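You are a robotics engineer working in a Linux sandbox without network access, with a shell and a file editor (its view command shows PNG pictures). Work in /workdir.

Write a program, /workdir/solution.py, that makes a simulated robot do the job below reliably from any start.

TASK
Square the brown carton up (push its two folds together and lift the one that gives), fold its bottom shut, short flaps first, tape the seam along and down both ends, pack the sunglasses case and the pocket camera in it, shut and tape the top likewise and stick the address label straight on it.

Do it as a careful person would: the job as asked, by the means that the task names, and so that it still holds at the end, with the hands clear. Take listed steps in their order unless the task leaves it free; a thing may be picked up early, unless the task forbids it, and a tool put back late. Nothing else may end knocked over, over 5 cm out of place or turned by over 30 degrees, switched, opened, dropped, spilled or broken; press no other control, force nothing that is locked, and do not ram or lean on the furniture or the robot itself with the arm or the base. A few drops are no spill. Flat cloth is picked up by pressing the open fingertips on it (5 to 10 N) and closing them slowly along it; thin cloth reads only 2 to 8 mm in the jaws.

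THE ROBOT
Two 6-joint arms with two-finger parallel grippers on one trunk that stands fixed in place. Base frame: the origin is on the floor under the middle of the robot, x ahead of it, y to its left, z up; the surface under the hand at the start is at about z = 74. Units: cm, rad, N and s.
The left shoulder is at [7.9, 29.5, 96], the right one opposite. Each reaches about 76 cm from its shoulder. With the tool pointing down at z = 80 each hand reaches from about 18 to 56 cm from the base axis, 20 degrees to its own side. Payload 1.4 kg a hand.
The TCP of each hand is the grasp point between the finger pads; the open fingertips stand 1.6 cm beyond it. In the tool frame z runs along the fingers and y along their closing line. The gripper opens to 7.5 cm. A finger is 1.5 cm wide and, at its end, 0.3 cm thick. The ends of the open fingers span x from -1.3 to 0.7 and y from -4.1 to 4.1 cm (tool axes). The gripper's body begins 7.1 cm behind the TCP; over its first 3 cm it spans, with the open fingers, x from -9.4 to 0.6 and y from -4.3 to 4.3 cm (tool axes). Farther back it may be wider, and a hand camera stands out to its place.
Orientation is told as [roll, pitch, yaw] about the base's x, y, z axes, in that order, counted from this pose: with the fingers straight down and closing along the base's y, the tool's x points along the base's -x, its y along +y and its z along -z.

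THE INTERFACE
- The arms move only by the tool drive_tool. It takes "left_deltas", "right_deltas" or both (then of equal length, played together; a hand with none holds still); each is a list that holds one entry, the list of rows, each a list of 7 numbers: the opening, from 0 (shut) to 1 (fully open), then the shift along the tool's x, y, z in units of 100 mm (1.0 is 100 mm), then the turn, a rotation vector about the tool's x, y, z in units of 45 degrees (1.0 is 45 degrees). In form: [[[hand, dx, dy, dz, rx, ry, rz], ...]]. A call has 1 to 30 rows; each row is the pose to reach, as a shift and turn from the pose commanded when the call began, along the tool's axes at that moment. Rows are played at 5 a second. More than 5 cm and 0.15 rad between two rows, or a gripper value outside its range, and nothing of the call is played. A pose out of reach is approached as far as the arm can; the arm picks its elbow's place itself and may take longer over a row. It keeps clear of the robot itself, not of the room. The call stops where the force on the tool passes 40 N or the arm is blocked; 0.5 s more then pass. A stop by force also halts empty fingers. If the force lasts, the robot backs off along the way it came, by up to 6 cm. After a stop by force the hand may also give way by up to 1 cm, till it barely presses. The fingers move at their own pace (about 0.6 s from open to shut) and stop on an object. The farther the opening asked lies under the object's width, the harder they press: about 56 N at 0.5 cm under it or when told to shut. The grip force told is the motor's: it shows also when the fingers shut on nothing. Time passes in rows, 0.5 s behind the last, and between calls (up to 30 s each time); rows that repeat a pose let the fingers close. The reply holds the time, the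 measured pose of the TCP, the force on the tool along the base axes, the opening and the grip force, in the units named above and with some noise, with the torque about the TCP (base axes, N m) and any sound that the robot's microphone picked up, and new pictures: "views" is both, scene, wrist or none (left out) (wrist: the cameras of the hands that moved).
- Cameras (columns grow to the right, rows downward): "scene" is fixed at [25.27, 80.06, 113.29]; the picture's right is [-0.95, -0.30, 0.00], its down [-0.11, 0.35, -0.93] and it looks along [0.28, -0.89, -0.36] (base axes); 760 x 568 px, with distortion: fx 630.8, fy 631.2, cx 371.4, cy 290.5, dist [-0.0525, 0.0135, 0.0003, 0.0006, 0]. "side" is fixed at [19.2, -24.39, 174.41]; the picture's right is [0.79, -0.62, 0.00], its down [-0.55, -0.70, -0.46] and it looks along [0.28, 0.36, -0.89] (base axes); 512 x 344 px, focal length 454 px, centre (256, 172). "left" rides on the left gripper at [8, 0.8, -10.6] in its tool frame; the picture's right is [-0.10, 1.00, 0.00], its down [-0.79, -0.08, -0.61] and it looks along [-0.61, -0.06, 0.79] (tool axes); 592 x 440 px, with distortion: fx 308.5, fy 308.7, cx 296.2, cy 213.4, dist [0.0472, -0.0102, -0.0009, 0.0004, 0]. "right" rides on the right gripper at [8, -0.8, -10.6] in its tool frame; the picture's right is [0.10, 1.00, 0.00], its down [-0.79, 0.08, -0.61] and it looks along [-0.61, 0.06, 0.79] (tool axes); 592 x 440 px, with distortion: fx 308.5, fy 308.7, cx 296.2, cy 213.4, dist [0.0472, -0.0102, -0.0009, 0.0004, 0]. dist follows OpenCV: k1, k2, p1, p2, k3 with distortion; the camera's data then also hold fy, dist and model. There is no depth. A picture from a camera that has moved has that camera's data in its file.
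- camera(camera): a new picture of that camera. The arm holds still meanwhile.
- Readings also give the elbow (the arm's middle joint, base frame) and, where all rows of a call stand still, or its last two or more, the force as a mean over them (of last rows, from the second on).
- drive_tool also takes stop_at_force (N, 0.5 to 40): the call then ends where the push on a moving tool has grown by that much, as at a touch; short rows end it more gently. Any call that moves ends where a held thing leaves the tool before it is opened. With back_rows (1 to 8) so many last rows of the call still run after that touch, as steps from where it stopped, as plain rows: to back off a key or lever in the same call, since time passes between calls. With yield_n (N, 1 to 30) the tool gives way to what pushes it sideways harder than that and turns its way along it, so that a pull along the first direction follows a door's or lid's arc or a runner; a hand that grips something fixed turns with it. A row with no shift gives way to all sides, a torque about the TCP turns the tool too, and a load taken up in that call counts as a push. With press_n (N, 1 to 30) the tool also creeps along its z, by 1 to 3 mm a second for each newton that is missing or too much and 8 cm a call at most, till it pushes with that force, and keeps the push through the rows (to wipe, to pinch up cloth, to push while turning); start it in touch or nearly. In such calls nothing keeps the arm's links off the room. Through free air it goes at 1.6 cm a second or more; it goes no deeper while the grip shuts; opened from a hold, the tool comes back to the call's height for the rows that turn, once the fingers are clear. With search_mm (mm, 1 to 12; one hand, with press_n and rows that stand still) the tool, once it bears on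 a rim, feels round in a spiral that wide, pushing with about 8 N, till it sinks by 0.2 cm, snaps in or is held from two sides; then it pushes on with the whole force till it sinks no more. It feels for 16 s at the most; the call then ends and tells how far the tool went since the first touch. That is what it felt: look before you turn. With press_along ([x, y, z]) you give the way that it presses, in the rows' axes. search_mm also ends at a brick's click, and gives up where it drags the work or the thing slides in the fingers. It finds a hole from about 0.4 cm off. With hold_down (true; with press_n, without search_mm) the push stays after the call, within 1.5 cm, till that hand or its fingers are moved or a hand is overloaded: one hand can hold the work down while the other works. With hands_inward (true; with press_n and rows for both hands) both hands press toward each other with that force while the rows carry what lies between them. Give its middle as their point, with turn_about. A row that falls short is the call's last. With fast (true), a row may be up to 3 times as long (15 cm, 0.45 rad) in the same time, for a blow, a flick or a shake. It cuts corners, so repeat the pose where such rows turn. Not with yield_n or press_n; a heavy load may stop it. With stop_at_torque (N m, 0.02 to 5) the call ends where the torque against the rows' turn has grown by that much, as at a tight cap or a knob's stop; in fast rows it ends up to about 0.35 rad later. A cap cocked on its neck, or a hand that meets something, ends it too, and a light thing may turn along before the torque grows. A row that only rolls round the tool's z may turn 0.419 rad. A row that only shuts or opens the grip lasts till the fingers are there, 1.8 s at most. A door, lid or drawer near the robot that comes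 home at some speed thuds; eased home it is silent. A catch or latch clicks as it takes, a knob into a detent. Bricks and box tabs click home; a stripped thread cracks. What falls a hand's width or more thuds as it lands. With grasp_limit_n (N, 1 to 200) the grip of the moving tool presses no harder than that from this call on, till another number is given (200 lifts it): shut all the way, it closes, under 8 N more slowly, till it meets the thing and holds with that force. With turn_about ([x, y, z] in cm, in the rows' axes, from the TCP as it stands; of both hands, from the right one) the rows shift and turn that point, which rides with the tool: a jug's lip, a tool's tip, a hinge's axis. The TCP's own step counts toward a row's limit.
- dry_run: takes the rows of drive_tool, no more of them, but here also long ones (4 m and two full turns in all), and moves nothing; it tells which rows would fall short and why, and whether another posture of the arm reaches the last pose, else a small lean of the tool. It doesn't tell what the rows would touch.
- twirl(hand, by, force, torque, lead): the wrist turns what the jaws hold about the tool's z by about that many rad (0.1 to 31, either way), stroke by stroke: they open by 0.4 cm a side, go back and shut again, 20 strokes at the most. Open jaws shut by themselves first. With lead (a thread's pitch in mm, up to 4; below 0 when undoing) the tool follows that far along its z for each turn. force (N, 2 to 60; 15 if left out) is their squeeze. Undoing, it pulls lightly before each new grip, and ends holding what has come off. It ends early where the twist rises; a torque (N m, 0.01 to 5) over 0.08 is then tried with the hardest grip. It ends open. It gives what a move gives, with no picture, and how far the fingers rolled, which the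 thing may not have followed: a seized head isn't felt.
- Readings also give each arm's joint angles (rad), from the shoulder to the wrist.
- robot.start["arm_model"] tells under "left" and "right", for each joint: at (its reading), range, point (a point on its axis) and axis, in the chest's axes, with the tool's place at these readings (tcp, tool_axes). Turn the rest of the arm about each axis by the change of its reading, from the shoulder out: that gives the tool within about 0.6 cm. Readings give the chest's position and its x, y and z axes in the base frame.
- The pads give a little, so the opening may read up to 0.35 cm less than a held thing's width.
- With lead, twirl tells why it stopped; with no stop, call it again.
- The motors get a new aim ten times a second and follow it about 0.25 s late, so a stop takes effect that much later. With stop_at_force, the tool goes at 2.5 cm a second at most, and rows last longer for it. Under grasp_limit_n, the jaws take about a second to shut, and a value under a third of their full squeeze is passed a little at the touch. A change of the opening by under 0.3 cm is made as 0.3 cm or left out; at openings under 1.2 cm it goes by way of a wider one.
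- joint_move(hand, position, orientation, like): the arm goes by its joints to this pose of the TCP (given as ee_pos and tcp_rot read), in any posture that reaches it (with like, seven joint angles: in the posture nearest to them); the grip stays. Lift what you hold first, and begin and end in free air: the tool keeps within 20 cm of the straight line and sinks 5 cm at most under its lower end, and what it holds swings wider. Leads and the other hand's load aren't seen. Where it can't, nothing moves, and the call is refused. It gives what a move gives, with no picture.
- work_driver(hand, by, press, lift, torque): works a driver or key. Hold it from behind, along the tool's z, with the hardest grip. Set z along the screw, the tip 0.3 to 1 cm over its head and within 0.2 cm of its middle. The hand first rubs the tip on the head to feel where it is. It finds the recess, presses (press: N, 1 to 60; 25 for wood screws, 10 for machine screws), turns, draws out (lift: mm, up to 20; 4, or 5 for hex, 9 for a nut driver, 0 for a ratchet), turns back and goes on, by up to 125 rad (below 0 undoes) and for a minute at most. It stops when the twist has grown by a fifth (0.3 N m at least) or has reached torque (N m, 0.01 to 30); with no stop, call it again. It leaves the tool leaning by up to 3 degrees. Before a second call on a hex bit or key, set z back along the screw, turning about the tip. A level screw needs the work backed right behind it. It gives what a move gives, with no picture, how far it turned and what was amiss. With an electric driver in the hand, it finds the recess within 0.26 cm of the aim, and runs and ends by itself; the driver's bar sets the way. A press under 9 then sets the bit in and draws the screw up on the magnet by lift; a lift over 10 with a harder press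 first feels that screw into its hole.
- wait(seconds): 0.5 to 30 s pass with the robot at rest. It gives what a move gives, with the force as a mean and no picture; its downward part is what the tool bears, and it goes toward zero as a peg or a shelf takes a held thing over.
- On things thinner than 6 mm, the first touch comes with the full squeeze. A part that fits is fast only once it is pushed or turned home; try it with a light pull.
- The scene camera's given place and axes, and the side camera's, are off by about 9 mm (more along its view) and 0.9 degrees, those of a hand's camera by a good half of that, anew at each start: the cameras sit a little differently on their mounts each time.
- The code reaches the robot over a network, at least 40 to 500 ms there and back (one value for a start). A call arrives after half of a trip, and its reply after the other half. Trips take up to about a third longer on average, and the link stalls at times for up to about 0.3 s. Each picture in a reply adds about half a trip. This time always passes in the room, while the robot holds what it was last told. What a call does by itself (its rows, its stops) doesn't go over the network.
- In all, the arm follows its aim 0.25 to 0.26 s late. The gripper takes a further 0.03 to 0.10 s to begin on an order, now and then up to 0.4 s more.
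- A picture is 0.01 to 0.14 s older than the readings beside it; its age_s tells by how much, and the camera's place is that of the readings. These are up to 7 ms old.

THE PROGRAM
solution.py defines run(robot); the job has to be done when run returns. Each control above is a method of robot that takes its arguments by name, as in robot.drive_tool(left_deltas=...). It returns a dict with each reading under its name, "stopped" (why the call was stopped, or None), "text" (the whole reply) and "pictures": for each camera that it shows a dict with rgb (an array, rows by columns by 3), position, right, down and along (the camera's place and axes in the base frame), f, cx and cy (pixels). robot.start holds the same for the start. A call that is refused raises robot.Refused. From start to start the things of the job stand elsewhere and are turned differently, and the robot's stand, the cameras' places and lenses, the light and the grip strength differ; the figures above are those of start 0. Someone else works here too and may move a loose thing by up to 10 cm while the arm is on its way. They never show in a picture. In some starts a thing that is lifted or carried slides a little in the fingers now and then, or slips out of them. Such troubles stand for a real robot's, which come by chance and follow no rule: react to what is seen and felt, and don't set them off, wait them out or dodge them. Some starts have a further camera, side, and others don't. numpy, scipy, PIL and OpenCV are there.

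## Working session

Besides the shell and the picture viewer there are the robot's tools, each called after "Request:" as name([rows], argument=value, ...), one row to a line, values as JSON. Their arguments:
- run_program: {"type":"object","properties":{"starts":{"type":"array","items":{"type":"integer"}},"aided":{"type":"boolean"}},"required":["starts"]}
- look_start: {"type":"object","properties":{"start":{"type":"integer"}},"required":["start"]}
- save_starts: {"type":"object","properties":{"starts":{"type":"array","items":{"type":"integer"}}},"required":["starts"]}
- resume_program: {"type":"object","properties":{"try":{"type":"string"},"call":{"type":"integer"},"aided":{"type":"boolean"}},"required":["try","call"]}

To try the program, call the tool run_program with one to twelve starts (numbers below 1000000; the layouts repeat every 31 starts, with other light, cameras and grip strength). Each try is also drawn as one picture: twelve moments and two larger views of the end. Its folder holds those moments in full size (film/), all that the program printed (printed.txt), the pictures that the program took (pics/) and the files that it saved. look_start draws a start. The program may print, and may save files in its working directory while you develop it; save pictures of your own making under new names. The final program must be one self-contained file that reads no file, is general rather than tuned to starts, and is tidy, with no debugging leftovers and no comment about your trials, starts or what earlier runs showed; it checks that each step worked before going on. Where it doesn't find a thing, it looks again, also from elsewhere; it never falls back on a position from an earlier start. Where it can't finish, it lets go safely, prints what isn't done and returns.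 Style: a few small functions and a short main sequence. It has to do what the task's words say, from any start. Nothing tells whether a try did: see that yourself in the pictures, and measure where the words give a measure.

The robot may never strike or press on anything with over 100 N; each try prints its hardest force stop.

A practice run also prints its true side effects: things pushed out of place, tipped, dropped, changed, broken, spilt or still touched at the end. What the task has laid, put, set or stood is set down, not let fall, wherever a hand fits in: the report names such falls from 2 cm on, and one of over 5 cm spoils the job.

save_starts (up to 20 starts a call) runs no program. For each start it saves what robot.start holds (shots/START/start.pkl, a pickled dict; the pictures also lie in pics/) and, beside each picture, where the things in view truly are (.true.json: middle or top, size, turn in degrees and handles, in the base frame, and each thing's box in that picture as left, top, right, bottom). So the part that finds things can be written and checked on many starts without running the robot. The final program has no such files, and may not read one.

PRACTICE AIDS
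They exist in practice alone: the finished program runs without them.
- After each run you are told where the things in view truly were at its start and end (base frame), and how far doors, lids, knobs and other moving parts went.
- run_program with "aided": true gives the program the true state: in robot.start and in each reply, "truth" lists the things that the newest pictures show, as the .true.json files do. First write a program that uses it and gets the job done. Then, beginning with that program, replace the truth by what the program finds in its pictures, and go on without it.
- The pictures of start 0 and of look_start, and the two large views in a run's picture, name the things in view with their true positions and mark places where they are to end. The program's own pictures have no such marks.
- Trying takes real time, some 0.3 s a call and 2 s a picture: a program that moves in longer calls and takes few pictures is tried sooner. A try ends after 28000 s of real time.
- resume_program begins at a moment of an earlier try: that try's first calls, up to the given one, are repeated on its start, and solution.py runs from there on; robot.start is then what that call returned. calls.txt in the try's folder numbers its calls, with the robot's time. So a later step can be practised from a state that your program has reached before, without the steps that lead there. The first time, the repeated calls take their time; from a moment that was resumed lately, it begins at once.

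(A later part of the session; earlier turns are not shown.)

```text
truly, parts that move: brown carton back bottom flap turns from 90 (shut) to 0 (open) degrees: 0 at the start, -12.9 to 90.3 on the way, 90 at the end; brown carton front bottom flap turns from 90 (shut) to 0 (open) degrees: 0 at the start, 0 to 90.3 on the way, 90 at the end; brown carton left bottom flap turns from 90 (shut) to 0 (open) degrees: 0 at the start, 0 to 146.9 on the way, 89.7 at the end; brown carton back wall turns from 90 (shut) to 0 (open) degrees: 178 at the start, 45 to 178 on the way, 90.4 at the end; brown carton left wall turns from 90 (shut) to 0 (open) degrees: 2 at the start, 2 to 135 on the way, 89.6 at the end; brown carton right wall turns from 90 (shut) to 0 (open) degrees: 2 at the start, 2 to 135 on the way, 89.6 at the end; brown carton back top flap turns from 90 (shut) to 0 (open) degrees: 0 at the start, -2.7 to 90.3 on the way, 90.3 at the end; brown carton front top flap turns from 90 (shut) to 0 (open) degrees: 0 at the start, -7.3 to 90.3 on the way, 90.2 at the end
The carton is packed, taped and labelled.

start 149: the program ran to its end; ended at 2294 s after 1248 calls; force stops 0; side effects: none; picture: runs/090_start149/film.png
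truly, at the start (base frame, cm): brown carton middle [42.3, 9.9, 74.2], turned -91.0 degrees; sunglasses case middle [52.4, -28.2, 77.1], turned 91.0 degrees; brown carton inside top [37.8, 10.0, 81.3], turned -91.0 degrees; pocket camera middle [60.7, -28.0, 76.9], turned 91.0 degrees; address label middle [40.6, -28.5, 82.7], turned 91.0 degrees; brown carton left bottom flap middle [34.1, 13.1, 74.8], turned to 0.0 degrees (shut 90.0, open 0.0); brown carton front bottom flap middle [33.7, 10.1, 74.2], turned to 0.0 degrees (shut 90.0, open 0.0); brown carton left wall middle [42.4, 12.9, 74.8], turned to 2.0 degrees (shut 90.0, open 0.0); brown carton back bottom flap middle [33.4, -3.9, 75.1], turned to 0.0 degrees (shut 90.0, open 0.0); brown carton back wall middle [42.0, -4.1, 75.1], turned to 178.0 degrees (shut 90.0, open 0.0); brown carton right bottom flap middle [33.7, -6.9, 74.4], turned to -0.0 degrees (shut 90.0, open 0.0); brown carton left top flap middle [50.6, 12.7, 74.8], turned to 0.0 degrees (shut 90.0, open 0.0); brown carton front top flap middle [50.9, 9.7, 74.2], turned to 0.0 degrees (shut 90.0, open 0.0); brown carton right wall middle [41.9, -7.1, 74.4], turned to 2.0 degrees (shut 90.0, open 0.0); label feeder middle [38.0, -28.6, 78.9], turned 91.0 degrees; blue tape gun middle [43.2, 31.9, 78.1], turned -8.0 degrees
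truly, at the end (base frame, cm): brown carton middle [45.7, -0.9, 79.2], turned -127.0 degrees; sunglasses case middle [37.6, 6.4, 76.6], turned 54.0 degrees; brown carton inside top [40.0, 3.5, 74.8], turned -127.0 degrees; pocket camera middle [43.8, 2.3, 76.4], turned 54.0 degrees; address label middle [27.2, 10.1, 74.0], turned -16.0 degrees; brown carton back top flap middle [37.1, 5.6, 84.3], turned to 90.2 degrees (shut 90.0, open 0.0); brown carton right top flap middle [36.0, -1.8, 83.9], turned to 89.9 degrees (shut 90.0, open 0.0); brown carton back wall middle [34.3, 7.8, 79.2], turned to 90.3 degrees (shut 90.0, open 0.0); brown carton right wall middle [33.8, -4.6, 79.2], turned to 89.7 degrees (shut 90.0, open 0.0); brown carton left top flap middle [44.0, 8.7, 83.9], turned to 89.9 degrees (shut 90.0, open 0.0); brown carton front top flap middle [42.9, 1.3, 84.3], turned to 90.2 degrees (shut 90.0, open 0.0); label feeder middle [38.1, -28.6, 78.9], turned 91.0 degrees; brown carton left wall middle [46.2, 11.6, 79.2], turned to 89.7 degrees (shut 90.0, open 0.0); brown carton back bottom flap middle [37.1, 5.6, 74.2], turned to 90.0 degrees (shut 90.0, open 0.0); brown carton left bottom flap middle [44.0, 8.7, 74.5], turned to 89.7 degrees (shut 90.0, open 0.0); blue tape gun middle [42.9, 31.9, 78.1], turned -9.0 degrees
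truly, parts that move: brown carton left bottom flap turns from 90 (shut) to 0 (open) degrees: 0 at the start, 0 to 147.3 on the way, 89.7 at the end; brown carton front bottom flap turns from 90 (shut) to 0 (open) degrees: 0 at the start, -2.3 to 90.4 on the way, 90 at the end; brown carton left wall turns from 90 (shut) to 0 (open) degrees: 2 at the start, 2 to 135 on the way, 89.7 at the end; brown carton back bottom flap turns from 90 (shut) to 0 (open) degrees: 0 at the start, -25.2 to 90.3 on the way, 90 at the end; brown carton back wall turns from 90 (shut) to 0 (open) degrees: 178 at the start, 45 to 178 on the way, 90.3 at the end; brown carton right bottom flap turns from 90 (shut) to 0 (open) degrees: -0 at the start, -0 to 147.5 on the way, 89.7 at the end; brown carton left top flap turns from 90 (shut) to 0 (open) degrees: 0 at the start, 0 to 138.2 on the way, 89.9 at the end; brown carton front top flap turns from 90 (shut) to 0 (open) degrees: 0 at the start, -3.4 to 90.3 on the way, 90.2 at the end
press_label: the label was not found
press_label: the label was not found
press_label: the label was not found
press_label: the label was not found
press_label: the label was not found
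press_label: the label was not found
Not done: stick label

start 150: the program ran to its end; ended at 1742 s after 1060 calls; force stops 5, the hardest at 61 N; side effects: none; picture: runs/090_start150/film.png
truly, at the start (base frame, cm): brown carton middle [41.0, 21.0, 74.2], turned -94.0 degrees; sunglasses case middle [39.4, -20.2, 77.1], turned -151.0 degrees; brown carton inside top [36.5, 21.3, 81.3], turned -94.0 degrees; pocket camera middle [35.5, -12.9, 76.9], turned -151.0 degrees; address label middle [45.0, -30.6, 82.7], turned -151.0 degrees; brown carton left bottom flap middle [32.9, 24.6, 74.8], turned to 0.0 degrees (shut 90.0, open 0.0); brown carton front bottom flap middle [32.3, 21.6, 74.2], turned to 0.0 degrees (shut 90.0, open 0.0); brown carton left wall middle [41.2, 24.0, 74.8], turned to 2.0 degrees (shut 90.0, open 0.0); brown carton back bottom flap middle [31.4, 7.7, 75.1], turned to 0.0 degrees (shut 90.0, open 0.0); brown carton back wall middle [40.0, 7.1, 75.1], turned to 178.0 degrees (shut 90.0, open 0.0); brown carton left top flap middle [49.4, 23.5, 74.8], turned to 0.0 degrees (shut 90.0, open 0.0); brown carton front top flap middle [49.6, 20.5, 74.2], turned to 0.0 degrees (shut 90.0, open 0.0); brown carton right bottom flap middle [31.6, 4.6, 74.4], turned to -0.0 degrees (shut 90.0, open 0.0); brown carton right wall middle [39.8, 4.0, 74.4], turned to 2.0 degrees (shut 90.0, open 0.0); lost property board middle [41.6, -24.2, 74.6], turned -151.0 degrees; blue tape gun middle [39.1, 42.0, 78.1], turned 4.0 degrees
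truly, at the end (base frame, cm): brown carton middle [38.7, 11.5, 85.7], turned -135.0 degrees; sunglasses case middle [39.5, -20.3, 77.1], turned -152.0 degrees; brown carton inside top [43.7, 6.5, 90.4], turned -135.0 degrees; pocket camera middle [35.5, -13.0, 76.9], turned -152.0 degrees; address label middle [45.1, -30.7, 82.7], turned -152.0 degrees; brown carton front bottom flap middle [38.6, 11.6, 94.4], turned to 1.7 degrees (shut 90.0, open 0.0); brown carton right bottom flap middle [38.4, 1.1, 92.9], turned to 50.9 degrees (shut 90.0, open 0.0); brown carton right wall middle [36.5, -0.9, 85.9], turned to 88.6 degrees (shut 90.0, open 0.0); brown carton left bottom flap middle [48.3, 11.2, 91.3], turned to 78.4 degrees (shut 90.0, open 0.0); brown carton back bottom flap middle [48.4, 1.4, 94.8], turned to 1.3 degrees (shut 90.0, open 0.0); brown carton front top flap middle [37.6, 12.6, 77.5], turned to -29.7 degrees (shut 90.0, open 0.0); brown carton left wall middle [50.9, 13.5, 85.9], turned to 88.6 degrees (shut 90.0, open 0.0); brown carton right top flap middle [36.8, -0.9, 77.7], turned to 3.4 degrees (shut 90.0, open 0.0); brown carton back wall middle [48.7, 1.1, 86.1], turned to 91.4 degrees (shut 90.0, open 0.0); lost property board middle [41.6, -24.2, 74.6], turned -152.0 degrees; label feeder middle [46.3, -32.9, 78.9], turned -152.0 degrees
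truly, parts that move: brown carton left bottom flap turns from 90 (shut) to 0 (open) degrees: 0 at the start, -0.1 to 133.3 on the way, 78.4 at the end; brown carton front bottom flap turns from 90 (shut) to 0 (open) degrees: 0 at the start, -22.9 to 6.8 on the way, 1.7 at the end; brown carton left wall turns from 90 (shut) to 0 (open) degrees: 2 at the start, 2 to 135 on the way, 88.6 at the end; brown carton back bottom flap turns from 90 (shut) to 0 (open) degrees: 0 at the start, -13.2 to 6.7 on the way, 1.3 at the end; brown carton back wall turns from 90 (shut) to 0 (open) degrees: 178 at the start, 45 to 178 on the way, 91.4 at the end; brown carton left top flap turns from 90 (shut) to 0 (open) degrees: 0 at the start, -13.3 to 4.6 on the way, 1.1 at the end; brown carton front top flap turns from 90 (shut) to 0 (open) degrees: 0 at the start, -61.9 to 5.8 on the way, -29.7 at the end; brown carton right bottom flap turns from 90 (shut) to 0 (open) degrees: -0 at the start, -0.2 to 86.8 on the way, 50.9 at the end
square_up: stopped in row 4 (left hand): the arm was blocked (hand on something outside); the commanded pose is now the measured one
square_up: stopped in row 8 (right hand): the force on the tool passed its limit at 40 N (the readings are from after the stop); the commanded pose is now the measured one
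fold_long_flaps: an arm fell short of its way
fold_long_flaps: the carton is not where it stood
fold_long_flaps: stopped in row 2 (left hand): the force on the tool passed its limit at 40 N (the readings are from after the stop); the commanded pose is now the measured one
fold_long_flaps: stopped in row 2 (left hand): the force on the tool passed its limit at 40 N (the readings are from after the stop); the commanded pose is now the measured one
fold_long_flaps: stopped in row 2 (left hand): the force on the tool passed its limit at 42 N (the readings are from after the stop); the commanded pose is now the measured one
fold_long_flaps: stopped in row 3 (left hand): the force on the tool passed its limit at 61 N (the readings are from after the stop); the commanded pose is now the measured one
Not done: shut bottom, tape bottom, fill carton, shut top, tape top, stick label

start 151: the program ran to its end; ended at 1645 s after 992 calls; force stops 0; side effects: none; picture: runs/090_start151/film.png
truly, at the start (base frame, cm): brown carton middle [46.1, 19.8, 74.2], turned -90.0 degrees; sunglasses case middle [38.5, -19.0, 77.1], turned -107.0 degrees; brown carton inside top [41.7, 19.8, 81.3], turned -90.0 degrees; pocket camera middle [30.6, -16.6, 76.9], turned -107.0 degrees; address label middle [49.8, -22.4, 82.7], turned -107.0 degrees; lost property board middle [42.8, -20.3, 74.6], turned -107.0 degrees; brown carton right bottom flap middle [37.9, 2.8, 74.4], turned to -0.0 degrees (shut 90.0, open 0.0); label feeder middle [52.3, -23.2, 78.9], turned -107.0 degrees; brown carton left bottom flap middle [37.9, 22.8, 74.8], turned to 0.0 degrees (shut 90.0, open 0.0); brown carton front bottom flap middle [37.5, 19.8, 74.2], turned to 0.0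 degrees (shut 90.0, open 0.0); brown carton back bottom flap middle [37.5, 5.8, 75.1], turned to 0.0 degrees (shut 90.0, open 0.0); brown carton right wall middle [46.2, 2.8, 74.4], turned to 2.0 degrees (shut 90.0, open 0.0); brown carton left wall middle [46.1, 22.8, 74.8], turned to 2.0 degrees (shut 90.0, open 0.0); brown carton back wall middle [46.2, 5.8, 75.1], turned to 178.0 degrees (shut 90.0, open 0.0); brown carton right top flap middle [54.4, 2.8, 74.4], turned to -0.0 degrees (shut 90.0, open 0.0); brown carton back top flap middle [54.8, 5.8, 75.1], turned to 0.0 degrees (shut 90.0, open 0.0)
truly, at the end (base frame, cm): brown carton middle [44.4, -0.2, 79.2], turned -133.0 degrees; brown carton inside top [39.2, 4.7, 74.8], turned -133.0 degrees; pocket camera middle [41.9, 2.7, 76.4], turned 46.0 degrees; address label middle [40.6, 3.3, 84.5], turned -43.0 degrees; brown carton back top flap middle [36.5, 7.2, 84.3], turned to 90.3 degrees (shut 90.0, open 0.0); brown carton right top flap middle [34.6, -0.1, 83.9], turned to 90.0 degrees (shut 90.0, open 0.0); brown carton back wall middle [33.9, 9.6, 79.2], turned to 90.2 degrees (shut 90.0, open 0.0); brown carton left top flap middle [43.7, 9.5, 83.9], turned to 90.0 degrees (shut 90.0, open 0.0); brown carton right wall middle [32.2, -2.7, 79.2], turned to 89.8 degrees (shut 90.0, open 0.0); brown carton front top flap middle [41.8, 2.3, 84.3], turned to 90.3 degrees (shut 90.0, open 0.0); brown carton left wall middle [46.1, 12.2, 79.2], turned to 89.8 degrees (shut 90.0, open 0.0); brown carton back bottom flap middle [36.5, 7.2, 74.2], turned to 90.0 degrees (shut 90.0, open 0.0); lost property board middle [42.8, -20.3, 74.6], turned -107.0 degrees; brown carton left bottom flap middle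 [43.7, 9.5, 74.5], turned to 89.7 degrees (shut 90.0, open 0.0); brown carton front bottom flap middle [41.8, 2.3, 74.2], turned to 90.0 degrees (shut 90.0, open 0.0); label feeder middle [52.3, -23.2, 78.9], turned -107.0 degrees
truly, parts that move: brown carton right bottom flap turns from 90 (shut) to 0 (open) degrees: -0 at the start, -0.1 to 146.8 on the way, 89.7 at the end; brown carton left bottom flap turns from 90 (shut) to 0 (open) degrees: 0 at the start, 0 to 148 on the way, 89.7 at the end; brown carton front bottom flap turns from 90 (shut) to 0 (open) degrees: 0 at the start, 0 to 90.3 on the way, 90 at the end; brown carton back bottom flap turns from 90 (shut) to 0 (open) degrees: 0 at the start, -6.4 to 90.3 on the way, 90 at the end; brown carton right wall turns from 90 (shut) to 0 (open) degrees: 2 at the start, 2 to 135 on the way, 89.8 at the end; brown carton left wall turns from 90 (shut) to 0 (open) degrees: 2 at the start, 2 to 135 on the way, 89.8 at the end; brown carton back wall turns from 90 (shut) to 0 (open) degrees: 178 at the start, 45 to 178 on the way, 90.2 at the end; brown carton right top flap turns from 90 (shut) to 0 (open) degrees: -0 at the start, -0.1 to 138.3 on the way, 90 at the end
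pack_case: stopped in row 8 (right hand): the held thing left the tool; the commanded pose is now the measured one
The carton is packed, taped and labelled.

start 152: the program ran to its end; ended at 1568 s after 983 calls; force stops 0; side effects: none; picture: runs/090_start152/film.png
truly, at the start (base frame, cm): brown carton middle [44.3, 16.4, 74.2], turned -90.0 degrees; sunglasses case middle [37.7, -19.9, 77.1], turned -93.0 degrees; brown carton inside top [39.9, 16.4, 81.3], turned -90.0 degrees; pocket camera middle [29.4, -19.5, 76.9], turned -93.0 degrees; address label middle [49.4, -20.5, 82.7], turned -93.0 degrees; brown carton left bottom flap middle [36.1, 19.4, 74.8], turned to 0.0 degrees (shut 90.0, open 0.0); brown carton front bottom flap middle [35.7, 16.3, 74.2], turned to 0.0 degrees (shut 90.0, open 0.0); brown carton back bottom flap middle [35.8, 2.4, 75.1], turned to 0.0 degrees (shut 90.0, open 0.0); lost property board middle [42.1, -20.1, 74.6], turned -93.0 degrees; brown carton left wall middle [44.3, 19.4, 74.8], turned to 2.0 degrees (shut 90.0, open 0.0); brown carton right bottom flap middle [36.2, -0.7, 74.4], turned to -0.0 degrees (shut 90.0, open 0.0); brown carton back wall middle [44.4, 2.4, 75.1], turned to 178.0 degrees (shut 90.0, open 0.0); label feeder middle [52.0, -20.6, 78.9], turned -93.0 degrees; brown carton right wall middle [44.5, -0.6, 74.4], turned to 2.0 degrees (shut 90.0, open 0.0); brown carton left top flap middle [52.6, 19.5, 74.8], turned to 0.0 degrees (shut 90.0, open 0.0); blue tape gun middle [38.9, 37.4, 78.1], turned 4.0 degrees
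truly, at the end (base frame, cm): brown carton middle [44.9, -0.9, 79.2], turned -130.0 degrees; sunglasses case middle [37.1, 7.1, 76.6], turned 50.0 degrees; pocket camera middle [42.8, 2.1, 76.4], turned 52.0 degrees; address label middle [40.6, 1.9, 84.5], turned -39.0 degrees; brown carton back top flap middle [36.6, 6.0, 84.3], turned to 90.2 degrees (shut 90.0, open 0.0); brown carton right top flap middle [35.1, -1.4, 83.9], turned to 90.0 degrees (shut 90.0, open 0.0); brown carton back wall middle [33.8, 8.3, 79.2], turned to 90.3 degrees (shut 90.0, open 0.0); brown carton left top flap middle [43.6, 8.7, 83.9], turned to 90.0 degrees (shut 90.0, open 0.0); brown carton right wall middle [32.8, -4.1, 79.2], turned to 89.7 degrees (shut 90.0, open 0.0); brown carton front top flap middle [42.1, 1.4, 84.3], turned to 90.3 degrees (shut 90.0, open 0.0); brown carton left wall middle [45.9, 11.5, 79.2], turned to 89.7 degrees (shut 90.0, open 0.0); brown carton back bottom flap middle [36.6, 6.0, 74.2], turned to 90.0 degrees (shut 90.0, open 0.0); lost property board middle [42.2, -20.1, 74.6], turned -93.0 degrees; brown carton left bottom flap middle [43.6, 8.7, 74.5], turned to 89.7 degrees (shut 90.0, open 0.0); blue tape gun middle [38.5, 37.5, 78.1], turned 4.0 degrees; label feeder middle [52.1, -20.6, 78.9], turned -93.0 degrees
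truly, parts that move: brown carton left bottom flap turns from 90 (shut) to 0 (open) degrees: 0 at the start, 0 to 147.3 on the way, 89.7 at the end; brown carton front bottom flap turns from 90 (shut) to 0 (open) degrees: 0 at the start, 0 to 90.3 on the way, 90 at the end; brown carton back bottom flap turns from 90 (shut) to 0 (open) degrees: 0 at the start, -13.3 to 90.3 on the way, 90 at the end; brown carton left wall turns from 90 (shut) to 0 (open) degrees: 2 at the start, 2 to 135 on the way, 89.7 at the end; brown carton right bottom flap turns from 90 (shut) to 0 (open) degrees: -0 at the start, -0 to 148.2 on the way, 89.7 at the end; brown carton back wall turns from 90 (shut) to 0 (open) degrees: 178 at the start, 45 to 178 on the way, 90.3 at the end; brown carton right wall turns from 90 (shut) to 0 (open) degrees: 2 at the start, 2 to 135 on the way, 89.7 at the end; brown carton left top flap turns from 90 (shut) to 0 (open) degrees: 0 at the start, 0 to 138.2 on the way, 90 at the end
tape_seam: the tape gun has slid in the jaws
The carton is packed, taped and labelled.

start 153: the program ran to its end; ended at 1716 s after 993 calls; force stops 0; side effects: none; picture: runs/090_start153/film.png
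truly, at the start (base frame, cm): brown carton middle [38.1, 20.6, 74.2], turned -58.0 degrees; sunglasses case middle [37.4, -23.5, 77.1], turned -75.0 degrees; brown carton inside top [34.3, 18.3, 81.3], turned -58.0 degrees; pocket camera middle [29.4, -25.6, 76.9], turned -75.0 degrees; address label middle [48.9, -20.5, 82.7], turned -75.0 degrees; brown carton left bottom flap middle [29.5, 18.9, 74.8], turned to 0.0 degrees (shut 90.0, open 0.0); brown carton front bottom flap middle [30.7, 16.1, 74.2], turned to 0.0 degrees (shut 90.0, open 0.0); brown carton back bottom flap middle [38.1, 4.2, 75.1], turned to 0.0 degrees (shut 90.0, open 0.0); lost property board middle [41.8, -22.3, 74.6], turned -75.0 degrees; brown carton left wall middle [36.5, 23.2, 74.8], turned to 2.0 degrees (shut 90.0, open 0.0); label feeder middle [51.4, -19.9, 78.9], turned -75.0 degrees; brown carton back wall middle [45.4, 8.7, 75.1], turned to 178.0 degrees (shut 90.0, open 0.0); brown carton left top flap middle [43.5, 27.5, 74.8], turned to 0.0 degrees (shut 90.0, open 0.0); brown carton front top flap middle [45.4, 25.2, 74.2], turned to 0.0 degrees (shut 90.0, open 0.0); brown carton back top flap middle [52.8, 13.2, 75.1], turned to 0.0 degrees (shut 90.0, open 0.0); blue tape gun middle [42.9, 43.8, 78.1], turned 0.0 degrees
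truly, at the end (base frame, cm): brown carton middle [44.1, -3.9, 79.2], turned -132.0 degrees; sunglasses case middle [36.0, 3.8, 76.6], turned -129.0 degrees; brown carton inside top [38.7, 0.9, 74.8], turned -132.0 degrees; pocket camera middle [42.1, -1.1, 76.4], turned 49.0 degrees; address label middle [40.3, -1.2, 84.5], turned -42.0 degrees; brown carton right top flap middle [34.3, -4.0, 83.9], turned to 90.0 degrees (shut 90.0, open 0.0); brown carton back top flap middle [36.0, 3.3, 84.3], turned to 90.2 degrees (shut 90.0, open 0.0); brown carton right wall middle [31.9, -6.7, 79.2], turned to 89.6 degrees (shut 90.0, open 0.0); brown carton back wall middle [33.4, 5.7, 79.2], turned to 90.4 degrees (shut 90.0, open 0.0); brown carton left top flap middle [43.2, 5.8, 83.9], turned to 90.0 degrees (shut 90.0, open 0.0); brown carton front top flap middle [41.4, -1.5, 84.3], turned to 90.3 degrees (shut 90.0, open 0.0); brown carton left wall middle [45.5, 8.4, 79.2], turned to 89.6 degrees (shut 90.0, open 0.0); brown carton back bottom flap middle [36.0, 3.3, 74.2], turned to 90.0 degrees (shut 90.0, open 0.0); lost property board middle [41.8, -22.3, 74.6], turned -75.0 degrees; brown carton left bottom flap middle [43.2, 5.8, 74.5], turned to 89.7 degrees (shut 90.0, open 0.0); brown carton front bottom flap middle [41.4, -1.5, 74.2], turned to 90.0 degrees (shut 90.0, open 0.0)
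truly, parts that move: brown carton left bottom flap turns from 90 (shut) to 0 (open) degrees: 0 at the start, 0 to 147 on the way, 89.7 at the end; brown carton front bottom flap turns from 90 (shut) to 0 (open) degrees: 0 at the start, 0 to 90.4 on the way, 90 at the end; brown carton back bottom flap turns from 90 (shut) to 0 (open) degrees: 0 at the start, -15.9 to 90.4 on the way, 90 at the end; brown carton left wall turns from 90 (shut) to 0 (open) degrees: 2 at the start, 2 to 135 on the way, 89.6 at the end; brown carton back wall turns from 90 (shut) to 0 (open) degrees: 178 at the start, 45 to 178 on the way, 90.4 at the end; brown carton left top flap turns from 90 (shut) to 0 (open) degrees: 0 at the start, 0 to 138.2 on the way, 90 at the end; brown carton front top flap turns from 90 (shut) to 0 (open) degrees: 0 at the start, -3.3 to 90.4 on the way, 90.3 at the end; brown carton back top flap turns from 90 (shut) to 0 (open) degrees: 0 at the start, -1.5 to 90.3 on the way, 90.2 at the end
pack_case: stopped in row 6 (right hand): the held thing left the tool; the commanded pose is now the measured one
The carton is packed, taped and labelled.

start 154: the program ran to its end; ended at 1515 s after 957 calls; force stops 0; side effects: none; picture: runs/090_start154/film.png
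truly, at the start (base frame, cm): brown carton middle [51.9, 10.0, 74.2], turned -95.0 degrees; sunglasses case middle [55.3, -28.4, 77.1], turned -88.0 degrees; brown carton inside top [47.5, 10.4, 81.3], turned -95.0 degrees; pocket camera middle [47.0, -28.7, 76.9], turned -88.0 degrees; address label middle [67.1, -28.0, 82.7], turned -88.0 degrees; brown carton front bottom flap middle [43.3, 10.8, 74.2], turned to 0.0 degrees (shut 90.0, open 0.0); brown carton back bottom flap middle [42.0, -3.1, 75.1], turned to 0.0 degrees (shut 90.0, open 0.0); brown carton left bottom flap middle [44.0, 13.8, 74.8], turned to 0.0 degrees (shut 90.0, open 0.0); brown carton right bottom flap middle [42.1, -6.1, 74.4], turned to -0.0 degrees (shut 90.0, open 0.0); brown carton back wall middle [50.6, -3.9, 75.1], turned to 178.0 degrees (shut 90.0, open 0.0); brown carton left wall middle [52.2, 13.0, 74.8], turned to 2.0 degrees (shut 90.0, open 0.0); brown carton right wall middle [50.3, -6.9, 74.4], turned to 2.0 degrees (shut 90.0, open 0.0); brown carton left top flap middle [60.4, 12.2, 74.8], turned to 0.0 degrees (shut 90.0, open 0.0); brown carton front top flap middle [60.5, 9.2, 74.2], turned to 0.0 degrees (shut 90.0, open 0.0); brown carton back top flap middle [59.2, -4.7, 75.1], turned to 0.0 degrees (shut 90.0, open 0.0); blue tape gun middle [52.0, 30.4, 78.1], turned -1.0 degrees
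truly, at the end (base frame, cm): brown carton middle [50.0, -4.3, 79.2], turned -134.0 degrees; sunglasses case middle [42.5, 4.2, 76.6], turned 47.0 degrees; pocket camera middle [47.9, -1.1, 76.4], turned 46.0 degrees; address label middle [46.0, -0.9, 84.5], turned -43.0 degrees; brown carton right top flap middle [40.2, -4.2, 83.9], turned to 90.0 degrees (shut 90.0, open 0.0); brown carton back top flap middle [42.1, 3.1, 84.3], turned to 90.3 degrees (shut 90.0, open 0.0); brown carton right wall middle [37.7, -6.7, 79.2], turned to 89.6 degrees (shut 90.0, open 0.0); brown carton back wall middle [39.6, 5.5, 79.2], turned to 90.4 degrees (shut 90.0, open 0.0); brown carton left top flap middle [49.4, 5.4, 83.9], turned to 90.0 degrees (shut 90.0, open 0.0); brown carton front top flap middle [47.4, -1.9, 84.3], turned to 90.3 degrees (shut 90.0, open 0.0); brown carton back bottom flap middle [42.1, 3.1, 74.2], turned to 90.0 degrees (shut 90.0, open 0.0); brown carton left wall middle [51.8, 8.0, 79.2], turned to 89.6 degrees (shut 90.0, open 0.0); brown carton left bottom flap middle [49.4, 5.4, 74.5], turned to 89.7 degrees (shut 90.0, open 0.0)
truly, parts that move: brown carton front bottom flap turns from 90 (shut) to 0 (open) degrees: 0 at the start, -0.6 to 90.4 on the way, 90 at the end; brown carton back bottom flap turns from 90 (shut) to 0 (open) degrees: 0 at the start, -11.9 to 90.3 on the way, 90 at the end; brown carton left bottom flap turns from 90 (shut) to 0 (open) degrees: 0 at the start, -0.8 to 148.1 on the way, 89.7 at the end; brown carton right bottom flap turns from 90 (shut) to 0 (open) degrees: -0 at the start, -0 to 148.5 on the way, 89.7 at the end; brown carton back wall turns from 90 (shut) to 0 (open) degrees: 178 at the start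, 45 to 178 on the way, 90.4 at the end; brown carton left wall turns from 90 (shut) to 0 (open) degrees: 2 at the start, 2 to 135 on the way, 89.6 at the end; brown carton right wall turns from 90 (shut) to 0 (open) degrees: 2 at the start, 2 to 135 on the way, 89.6 at the end; brown carton left top flap turns from 90 (shut) to 0 (open) degrees: 0 at the start, 0 to 138.2 on the way, 90 at the end
stand_up: the flap is not in the jaws
The carton is packed, taped and labelled.

start 155: the program ran to its end; ended at 1393 s after 766 calls; force stops 6, the hardest at 46 N; side effects: none; picture: runs/090_start155/film.png
truly, at the start (base frame, cm): brown carton middle [47.4, 25.4, 74.2], turned -90.0 degrees; sunglasses case middle [64.2, -14.2, 77.1], turned 96.0 degrees; brown carton inside top [42.9, 25.4, 81.3], turned -90.0 degrees; pocket camera middle [72.4, -13.2, 76.9], turned 96.0 degrees; address label middle [52.5, -15.5, 82.7], turned 96.0 degrees; brown carton back bottom flap middle [38.7, 11.5, 75.1], turned to 0.0 degrees (shut 90.0, open 0.0); brown carton front bottom flap middle [38.7, 25.4, 74.2], turned to 0.0 degrees (shut 90.0, open 0.0); brown carton left bottom flap middle [39.1, 28.5, 74.8], turned to 0.0 degrees (shut 90.0, open 0.0); brown carton back wall middle [47.4, 11.4, 75.1], turned to 178.0 degrees (shut 90.0, open 0.0); brown carton right wall middle [47.3, 8.4, 74.4], turned to 2.0 degrees (shut 90.0, open 0.0); brown carton left wall middle [47.4, 28.4, 74.8], turned to 2.0 degrees (shut 90.0, open 0.0); brown carton back top flap middle [56.0, 11.4, 75.1], turned to 0.0 degrees (shut 90.0, open 0.0); brown carton right top flap middle [55.6, 8.4, 74.4], turned to -0.0 degrees (shut 90.0, open 0.0); label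 feeder middle [49.9, -15.8, 78.9], turned 96.0 degrees; brown carton front top flap middle [56.0, 25.4, 74.2], turned to 0.0 degrees (shut 90.0, open 0.0); brown carton left top flap middle [55.6, 28.4, 74.8], turned to 0.0 degrees (shut 90.0, open 0.0)
truly, at the end (base frame, cm): brown carton middle [43.7, 8.5, 79.2], turned -55.0 degrees; sunglasses case middle [33.7, 2.9, 76.6], turned 123.0 degrees; brown carton inside top [37.8, 4.4, 74.8], turned -55.0 degrees; pocket camera middle [72.6, -13.2, 76.9], turned 96.0 degrees; address label middle [52.5, -15.5, 82.7], turned 96.0 degrees; brown carton left top flap middle [32.1, 12.6, 87.5], turned to 0.0 degrees (shut 90.0, open 0.0); brown carton back top flap middle [32.1, 0.0, 87.9], turned to 0.2 degrees (shut 90.0, open 0.0); brown carton left wall middle [32.1, 12.6, 79.2], turned to 88.3 degrees (shut 90.0, open 0.0); brown carton front top flap middle [43.7, 8.5, 87.9], turned to 0.2 degrees (shut 90.0, open 0.0); brown carton right top flap middle [43.7, -4.1, 87.5], turned to -0.0 degrees (shut 90.0, open 0.0); brown carton back wall middle [32.1, 0.0, 79.2], turned to 91.7 degrees (shut 90.0, open 0.0); brown carton left bottom flap middle [34.2, 9.7, 74.6], turned to 89.9 degrees (shut 90.0, open 0.0); brown carton right wall middle [43.7, -4.2, 79.2], turned to 88.3 degrees (shut 90.0, open 0.0); brown carton back bottom flap middle [35.0, 2.0, 74.2], turned to 90.2 degrees (shut 90.0, open 0.0); brown carton front bottom flap middle [40.7, 6.4, 74.2], turned to 90.2 degrees (shut 90.0, open 0.0); label feeder middle [49.9, -15.8, 78.9], turned 96.0 degrees
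truly, parts that move: brown carton back bottom flap turns from 90 (shut) to 0 (open) degrees: 0 at the start, -6.7 to 90.3 on the way, 90.2 at the end; brown carton front bottom flap turns from 90 (shut) to 0 (open) degrees: 0 at the start, -4.1 to 90.3 on the way, 90.2 at the end; brown carton left bottom flap turns from 90 (shut) to 0 (open) degrees: 0 at the start, 0 to 147.4 on the way, 89.9 at the end; brown carton back wall turns from 90 (shut) to 0 (open) degrees: 178 at the start, 45 to 178 on the way, 91.7 at the end; brown carton right wall turns from 90 (shut) to 0 (open) degrees: 2 at the start, 2 to 135 on the way, 88.3 at the end; brown carton left wall turns from 90 (shut) to 0 (open) degrees: 2 at the start, 2 to 135 on the way, 88.3 at the end; brown carton back top flap turns from 90 (shut) to 0 (open) degrees: 0 at the start, -0.2 to 2.2 on the way, 0.2 at the end; brown carton right top flap turns from 90 (shut) to 0 (open) degrees: -0 at the start, -0 to -0 on the way, -0 at the end
pack_camera: stopped in row 3 (right hand): the force on the tool passed its limit at 46 N (the readings are from after the stop); the commanded pose is now the measured one
pack_camera: stopped in row 3 (right hand): the force on the tool passed its limit at 40 N (the readings are from after the stop); the commanded pose is now the measured one
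pack_camera: stopped in row 3 (right hand): the force on the tool passed its limit at 40 N (the readings are from after the stop); the commanded pose is now the measured one
pack_camera: stopped in row 3 (right hand): the force on the tool passed its limit at 40 N (the readings are from after the stop); the commanded pose is now the measured one
pack_camera: stopped in row 3 (right hand): the force on the tool passed its limit at 40 N (the readings are from after the stop); the commanded pose is now the measured one
pack_camera: stopped in row 3 (right hand): the force on the tool passed its limit at 40 N (the readings are from after the stop); the commanded pose is now the measured one
Not done: fill carton, shut top, tape top, stick label

start 156: the program ran to its end; ended at 1631 s after 981 calls; force stops 0; side effects: none; picture: runs/090_start156/film.png
truly, at the start (base frame, cm): brown carton middle [46.2, 15.2, 74.2], turned -83.0 degrees; sunglasses case middle [37.5, -25.2, 77.1], turned -98.0 degrees; brown carton inside top [41.8, 14.7, 81.3], turned -83.0 degrees; pocket camera middle [29.3, -24.1, 76.9], turned -98.0 degrees; address label middle [49.2, -26.8, 82.7], turned -98.0 degrees; brown carton left bottom flap middle [37.7, 17.2, 74.8], turned to 0.0 degrees (shut 90.0, open 0.0); brown carton front bottom flap middle [37.7, 14.2, 74.2], turned to 0.0 degrees (shut 90.0, open 0.0); lost property board middle [42.0, -25.8, 74.6], turned -98.0 degrees; label feeder middle [51.8, -27.1, 78.9], turned -98.0 degrees; brown carton left wall middle [45.9, 18.2, 74.8], turned to 2.0 degrees (shut 90.0, open 0.0); brown carton back bottom flap middle [39.4, 0.3, 75.1], turned to 0.0 degrees (shut 90.0, open 0.0); brown carton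 right bottom flap middle [40.1, -2.6, 74.4], turned to -0.0 degrees (shut 90.0, open 0.0); blue tape gun middle [36.9, 35.3, 78.1], turned 0.0 degrees; brown carton back wall middle [47.9, 1.3, 75.1], turned to 178.0 degrees (shut 90.0, open 0.0); tape gun board middle [37.6, 35.3, 74.6], turned -91.0 degrees; brown carton left top flap middle [54.1, 19.2, 74.8], turned to 0.0 degrees (shut 90.0, open 0.0)
truly, at the end (base frame, cm): brown carton middle [45.3, -4.7, 79.2], turned -132.0 degrees; sunglasses case middle [37.7, 3.2, 76.6], turned 48.0 degrees; brown carton inside top [40.0, 0.1, 74.8], turned -132.0 degrees; pocket camera middle [43.2, -1.8, 76.4], turned 48.0 degrees; address label middle [41.3, -1.6, 84.5], turned -40.0 degrees; brown carton right top flap middle [35.5, -4.8, 83.9], turned to 90.0 degrees (shut 90.0, open 0.0); brown carton back top flap middle [37.2, 2.5, 84.3], turned to 90.2 degrees (shut 90.0, open 0.0); brown carton right wall middle [33.1, -7.4, 79.2], turned to 89.7 degrees (shut 90.0, open 0.0); brown carton back wall middle [34.6, 4.9, 79.2], turned to 90.3 degrees (shut 90.0, open 0.0); brown carton front top flap middle [42.6, -2.3, 84.3], turned to 90.3 degrees (shut 90.0, open 0.0); brown carton left top flap middle [44.4, 5.0, 83.9], turned to 90.0 degrees (shut 90.0, open 0.0); brown carton left wall middle [46.8, 7.7, 79.2], turned to 89.7 degrees (shut 90.0, open 0.0); blue tape gun middle [36.5, 35.3, 78.1], turned 0.0 degrees; brown carton back bottom flap middle [37.2, 2.5, 74.2], turned to 90.0 degrees (shut 90.0, open 0.0); lost property board middle [42.0, -25.8, 74.6], turned -98.0 degrees; tape gun board middle [37.6, 35.3, 74.6], turned -91.0 degrees
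truly, parts that move: brown carton left bottom flap turns from 90 (shut) to 0 (open) degrees: 0 at the start, 0 to 146.2 on the way, 89.7 at the end; brown carton front bottom flap turns from 90 (shut) to 0 (open) degrees: 0 at the start, 0 to 90.4 on the way, 90 at the end; brown carton left wall turns from 90 (shut) to 0 (open) degrees: 2 at the start, 2 to 135 on the way, 89.7 at the end; brown carton back bottom flap turns from 90 (shut) to 0 (open) degrees: 0 at the start, -12.4 to 90.3 on the way, 90 at the end; brown carton right bottom flap turns from 90 (shut) to 0 (open) degrees: -0 at the start, -0 to 148.1 on the way, 89.7 at the end; brown carton back wall turns from 90 (shut) to 0 (open) degrees: 178 at the start, 45 to 178 on the way, 90.3 at the end; brown carton left top flap turns from 90 (shut) to 0 (open) degrees: 0 at the start, 0 to 138.2 on the way, 90 at the end; brown carton right wall turns from 90 (shut) to 0 (open) degrees: 2 at the start, 2 to 135 on the way, 89.7 at the end
The carton is packed, taped and labelled.

start 160: the program ran to its end; ended at 1567 s after 962 calls; force stops 0; side effects: none; picture: runs/090_start160/film.png
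truly, at the start (base frame, cm): brown carton middle [46.2, 18.1, 74.2], turned -99.0 degrees; sunglasses case middle [48.9, -18.1, 77.1], turned 106.0 degrees; brown carton inside top [41.7, 18.8, 81.3], turned -99.0 degrees; pocket camera middle [56.9, -15.8, 76.9], turned 106.0 degrees; address label middle [37.6, -21.4, 82.7], turned 106.0 degrees; brown carton back bottom flap middle [35.5, 5.5, 75.1], turned to 0.0 degrees (shut 90.0, open 0.0); brown carton front bottom flap middle [37.6, 19.4, 74.2], turned to 0.0 degrees (shut 90.0, open 0.0); brown carton left bottom flap middle [38.5, 22.3, 74.8], turned to 0.0 degrees (shut 90.0, open 0.0); brown carton back wall middle [44.1, 4.3, 75.1], turned to 178.0 degrees (shut 90.0, open 0.0); brown carton left wall middle [46.6, 21.1, 74.8], turned to 2.0 degrees (shut 90.0, open 0.0); brown carton right wall middle [43.6, 1.3, 74.4], turned to 2.0 degrees (shut 90.0, open 0.0); label feeder middle [35.1, -22.2, 78.9], turned 106.0 degrees; brown carton back top flap middle [52.6, 3.0, 75.1], turned to 0.0 degrees (shut 90.0, open 0.0); brown carton front top flap middle [54.7, 16.8, 74.2], turned to 0.0 degrees (shut 90.0, open 0.0); brown carton left top flap middle [54.8, 19.8, 74.8], turned to 0.0 degrees (shut 90.0, open 0.0); brown carton right top flap middle [51.8, 0.0, 74.4], turned to -0.0 degrees (shut 90.0, open 0.0)
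truly, at the end (base frame, cm): brown carton middle [43.5, 5.7, 79.2], turned -130.0 degrees; sunglasses case middle [35.5, 13.1, 76.6], turned 48.0 degrees; brown carton inside top [38.0, 10.4, 74.8], turned -130.0 degrees; pocket camera middle [41.7, 8.5, 76.4], turned 50.0 degrees; address label middle [39.6, 9.4, 84.5], turned 140.0 degrees; brown carton back top flap middle [35.2, 12.7, 84.3], turned to 90.2 degrees (shut 90.0, open 0.0); brown carton right top flap middle [33.7, 5.3, 83.9], turned to 89.9 degrees (shut 90.0, open 0.0); brown carton back wall middle [32.5, 15.0, 79.2], turned to 90.2 degrees (shut 90.0, open 0.0); brown carton front top flap middle [40.8, 8.0, 84.3], turned to 90.3 degrees (shut 90.0, open 0.0); brown carton left top flap middle [42.3, 15.4, 83.9], turned to 89.9 degrees (shut 90.0, open 0.0); label feeder middle [35.1, -22.2, 78.9], turned 106.0 degrees; brown carton right wall middle [31.4, 2.6, 79.2], turned to 89.8 degrees (shut 90.0, open 0.0); brown carton back bottom flap middle [35.2, 12.7, 74.2], turned to 90.0 degrees (shut 90.0, open 0.0); brown carton left wall middle [44.6, 18.1, 79.2], turned to 89.8 degrees (shut 90.0, open 0.0); brown carton left bottom flap middle [42.3, 15.4, 74.5], turned to 89.7 degrees (shut 90.0, open 0.0); brown carton front bottom flap middle [40.8, 8.0, 74.2], turned to 90.0 degrees (shut 90.0, open 0.0)
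truly, parts that move: brown carton back bottom flap turns from 90 (shut) to 0 (open) degrees: 0 at the start, -7.7 to 90.3 on the way, 90 at the end; brown carton front bottom flap turns from 90 (shut) to 0 (open) degrees: 0 at the start, -0.1 to 90.3 on the way, 90 at the end; brown carton left bottom flap turns from 90 (shut) to 0 (open) degrees: 0 at the start, 0 to 147.6 on the way, 89.7 at the end; brown carton back wall turns from 90 (shut) to 0 (open) degrees: 178 at the start, 45 to 178 on the way, 90.2 at the end; brown carton left wall turns from 90 (shut) to 0 (open) degrees: 2 at the start, 2 to 135 on the way, 89.8 at the end; brown carton right wall turns from 90 (shut) to 0 (open) degrees: 2 at the start, 2 to 135 on the way, 89.8 at the end; brown carton back top flap turns from 90 (shut) to 0 (open) degrees: 0 at the start, -5.6 to 90.3 on the way, 90.2 at the end; brown carton front top flap turns from 90 (shut) to 0 (open) degrees: 0 at the start, -10.2 to 90.3 on the way, 90.3 at the end
The carton is packed, taped and labelled.
```

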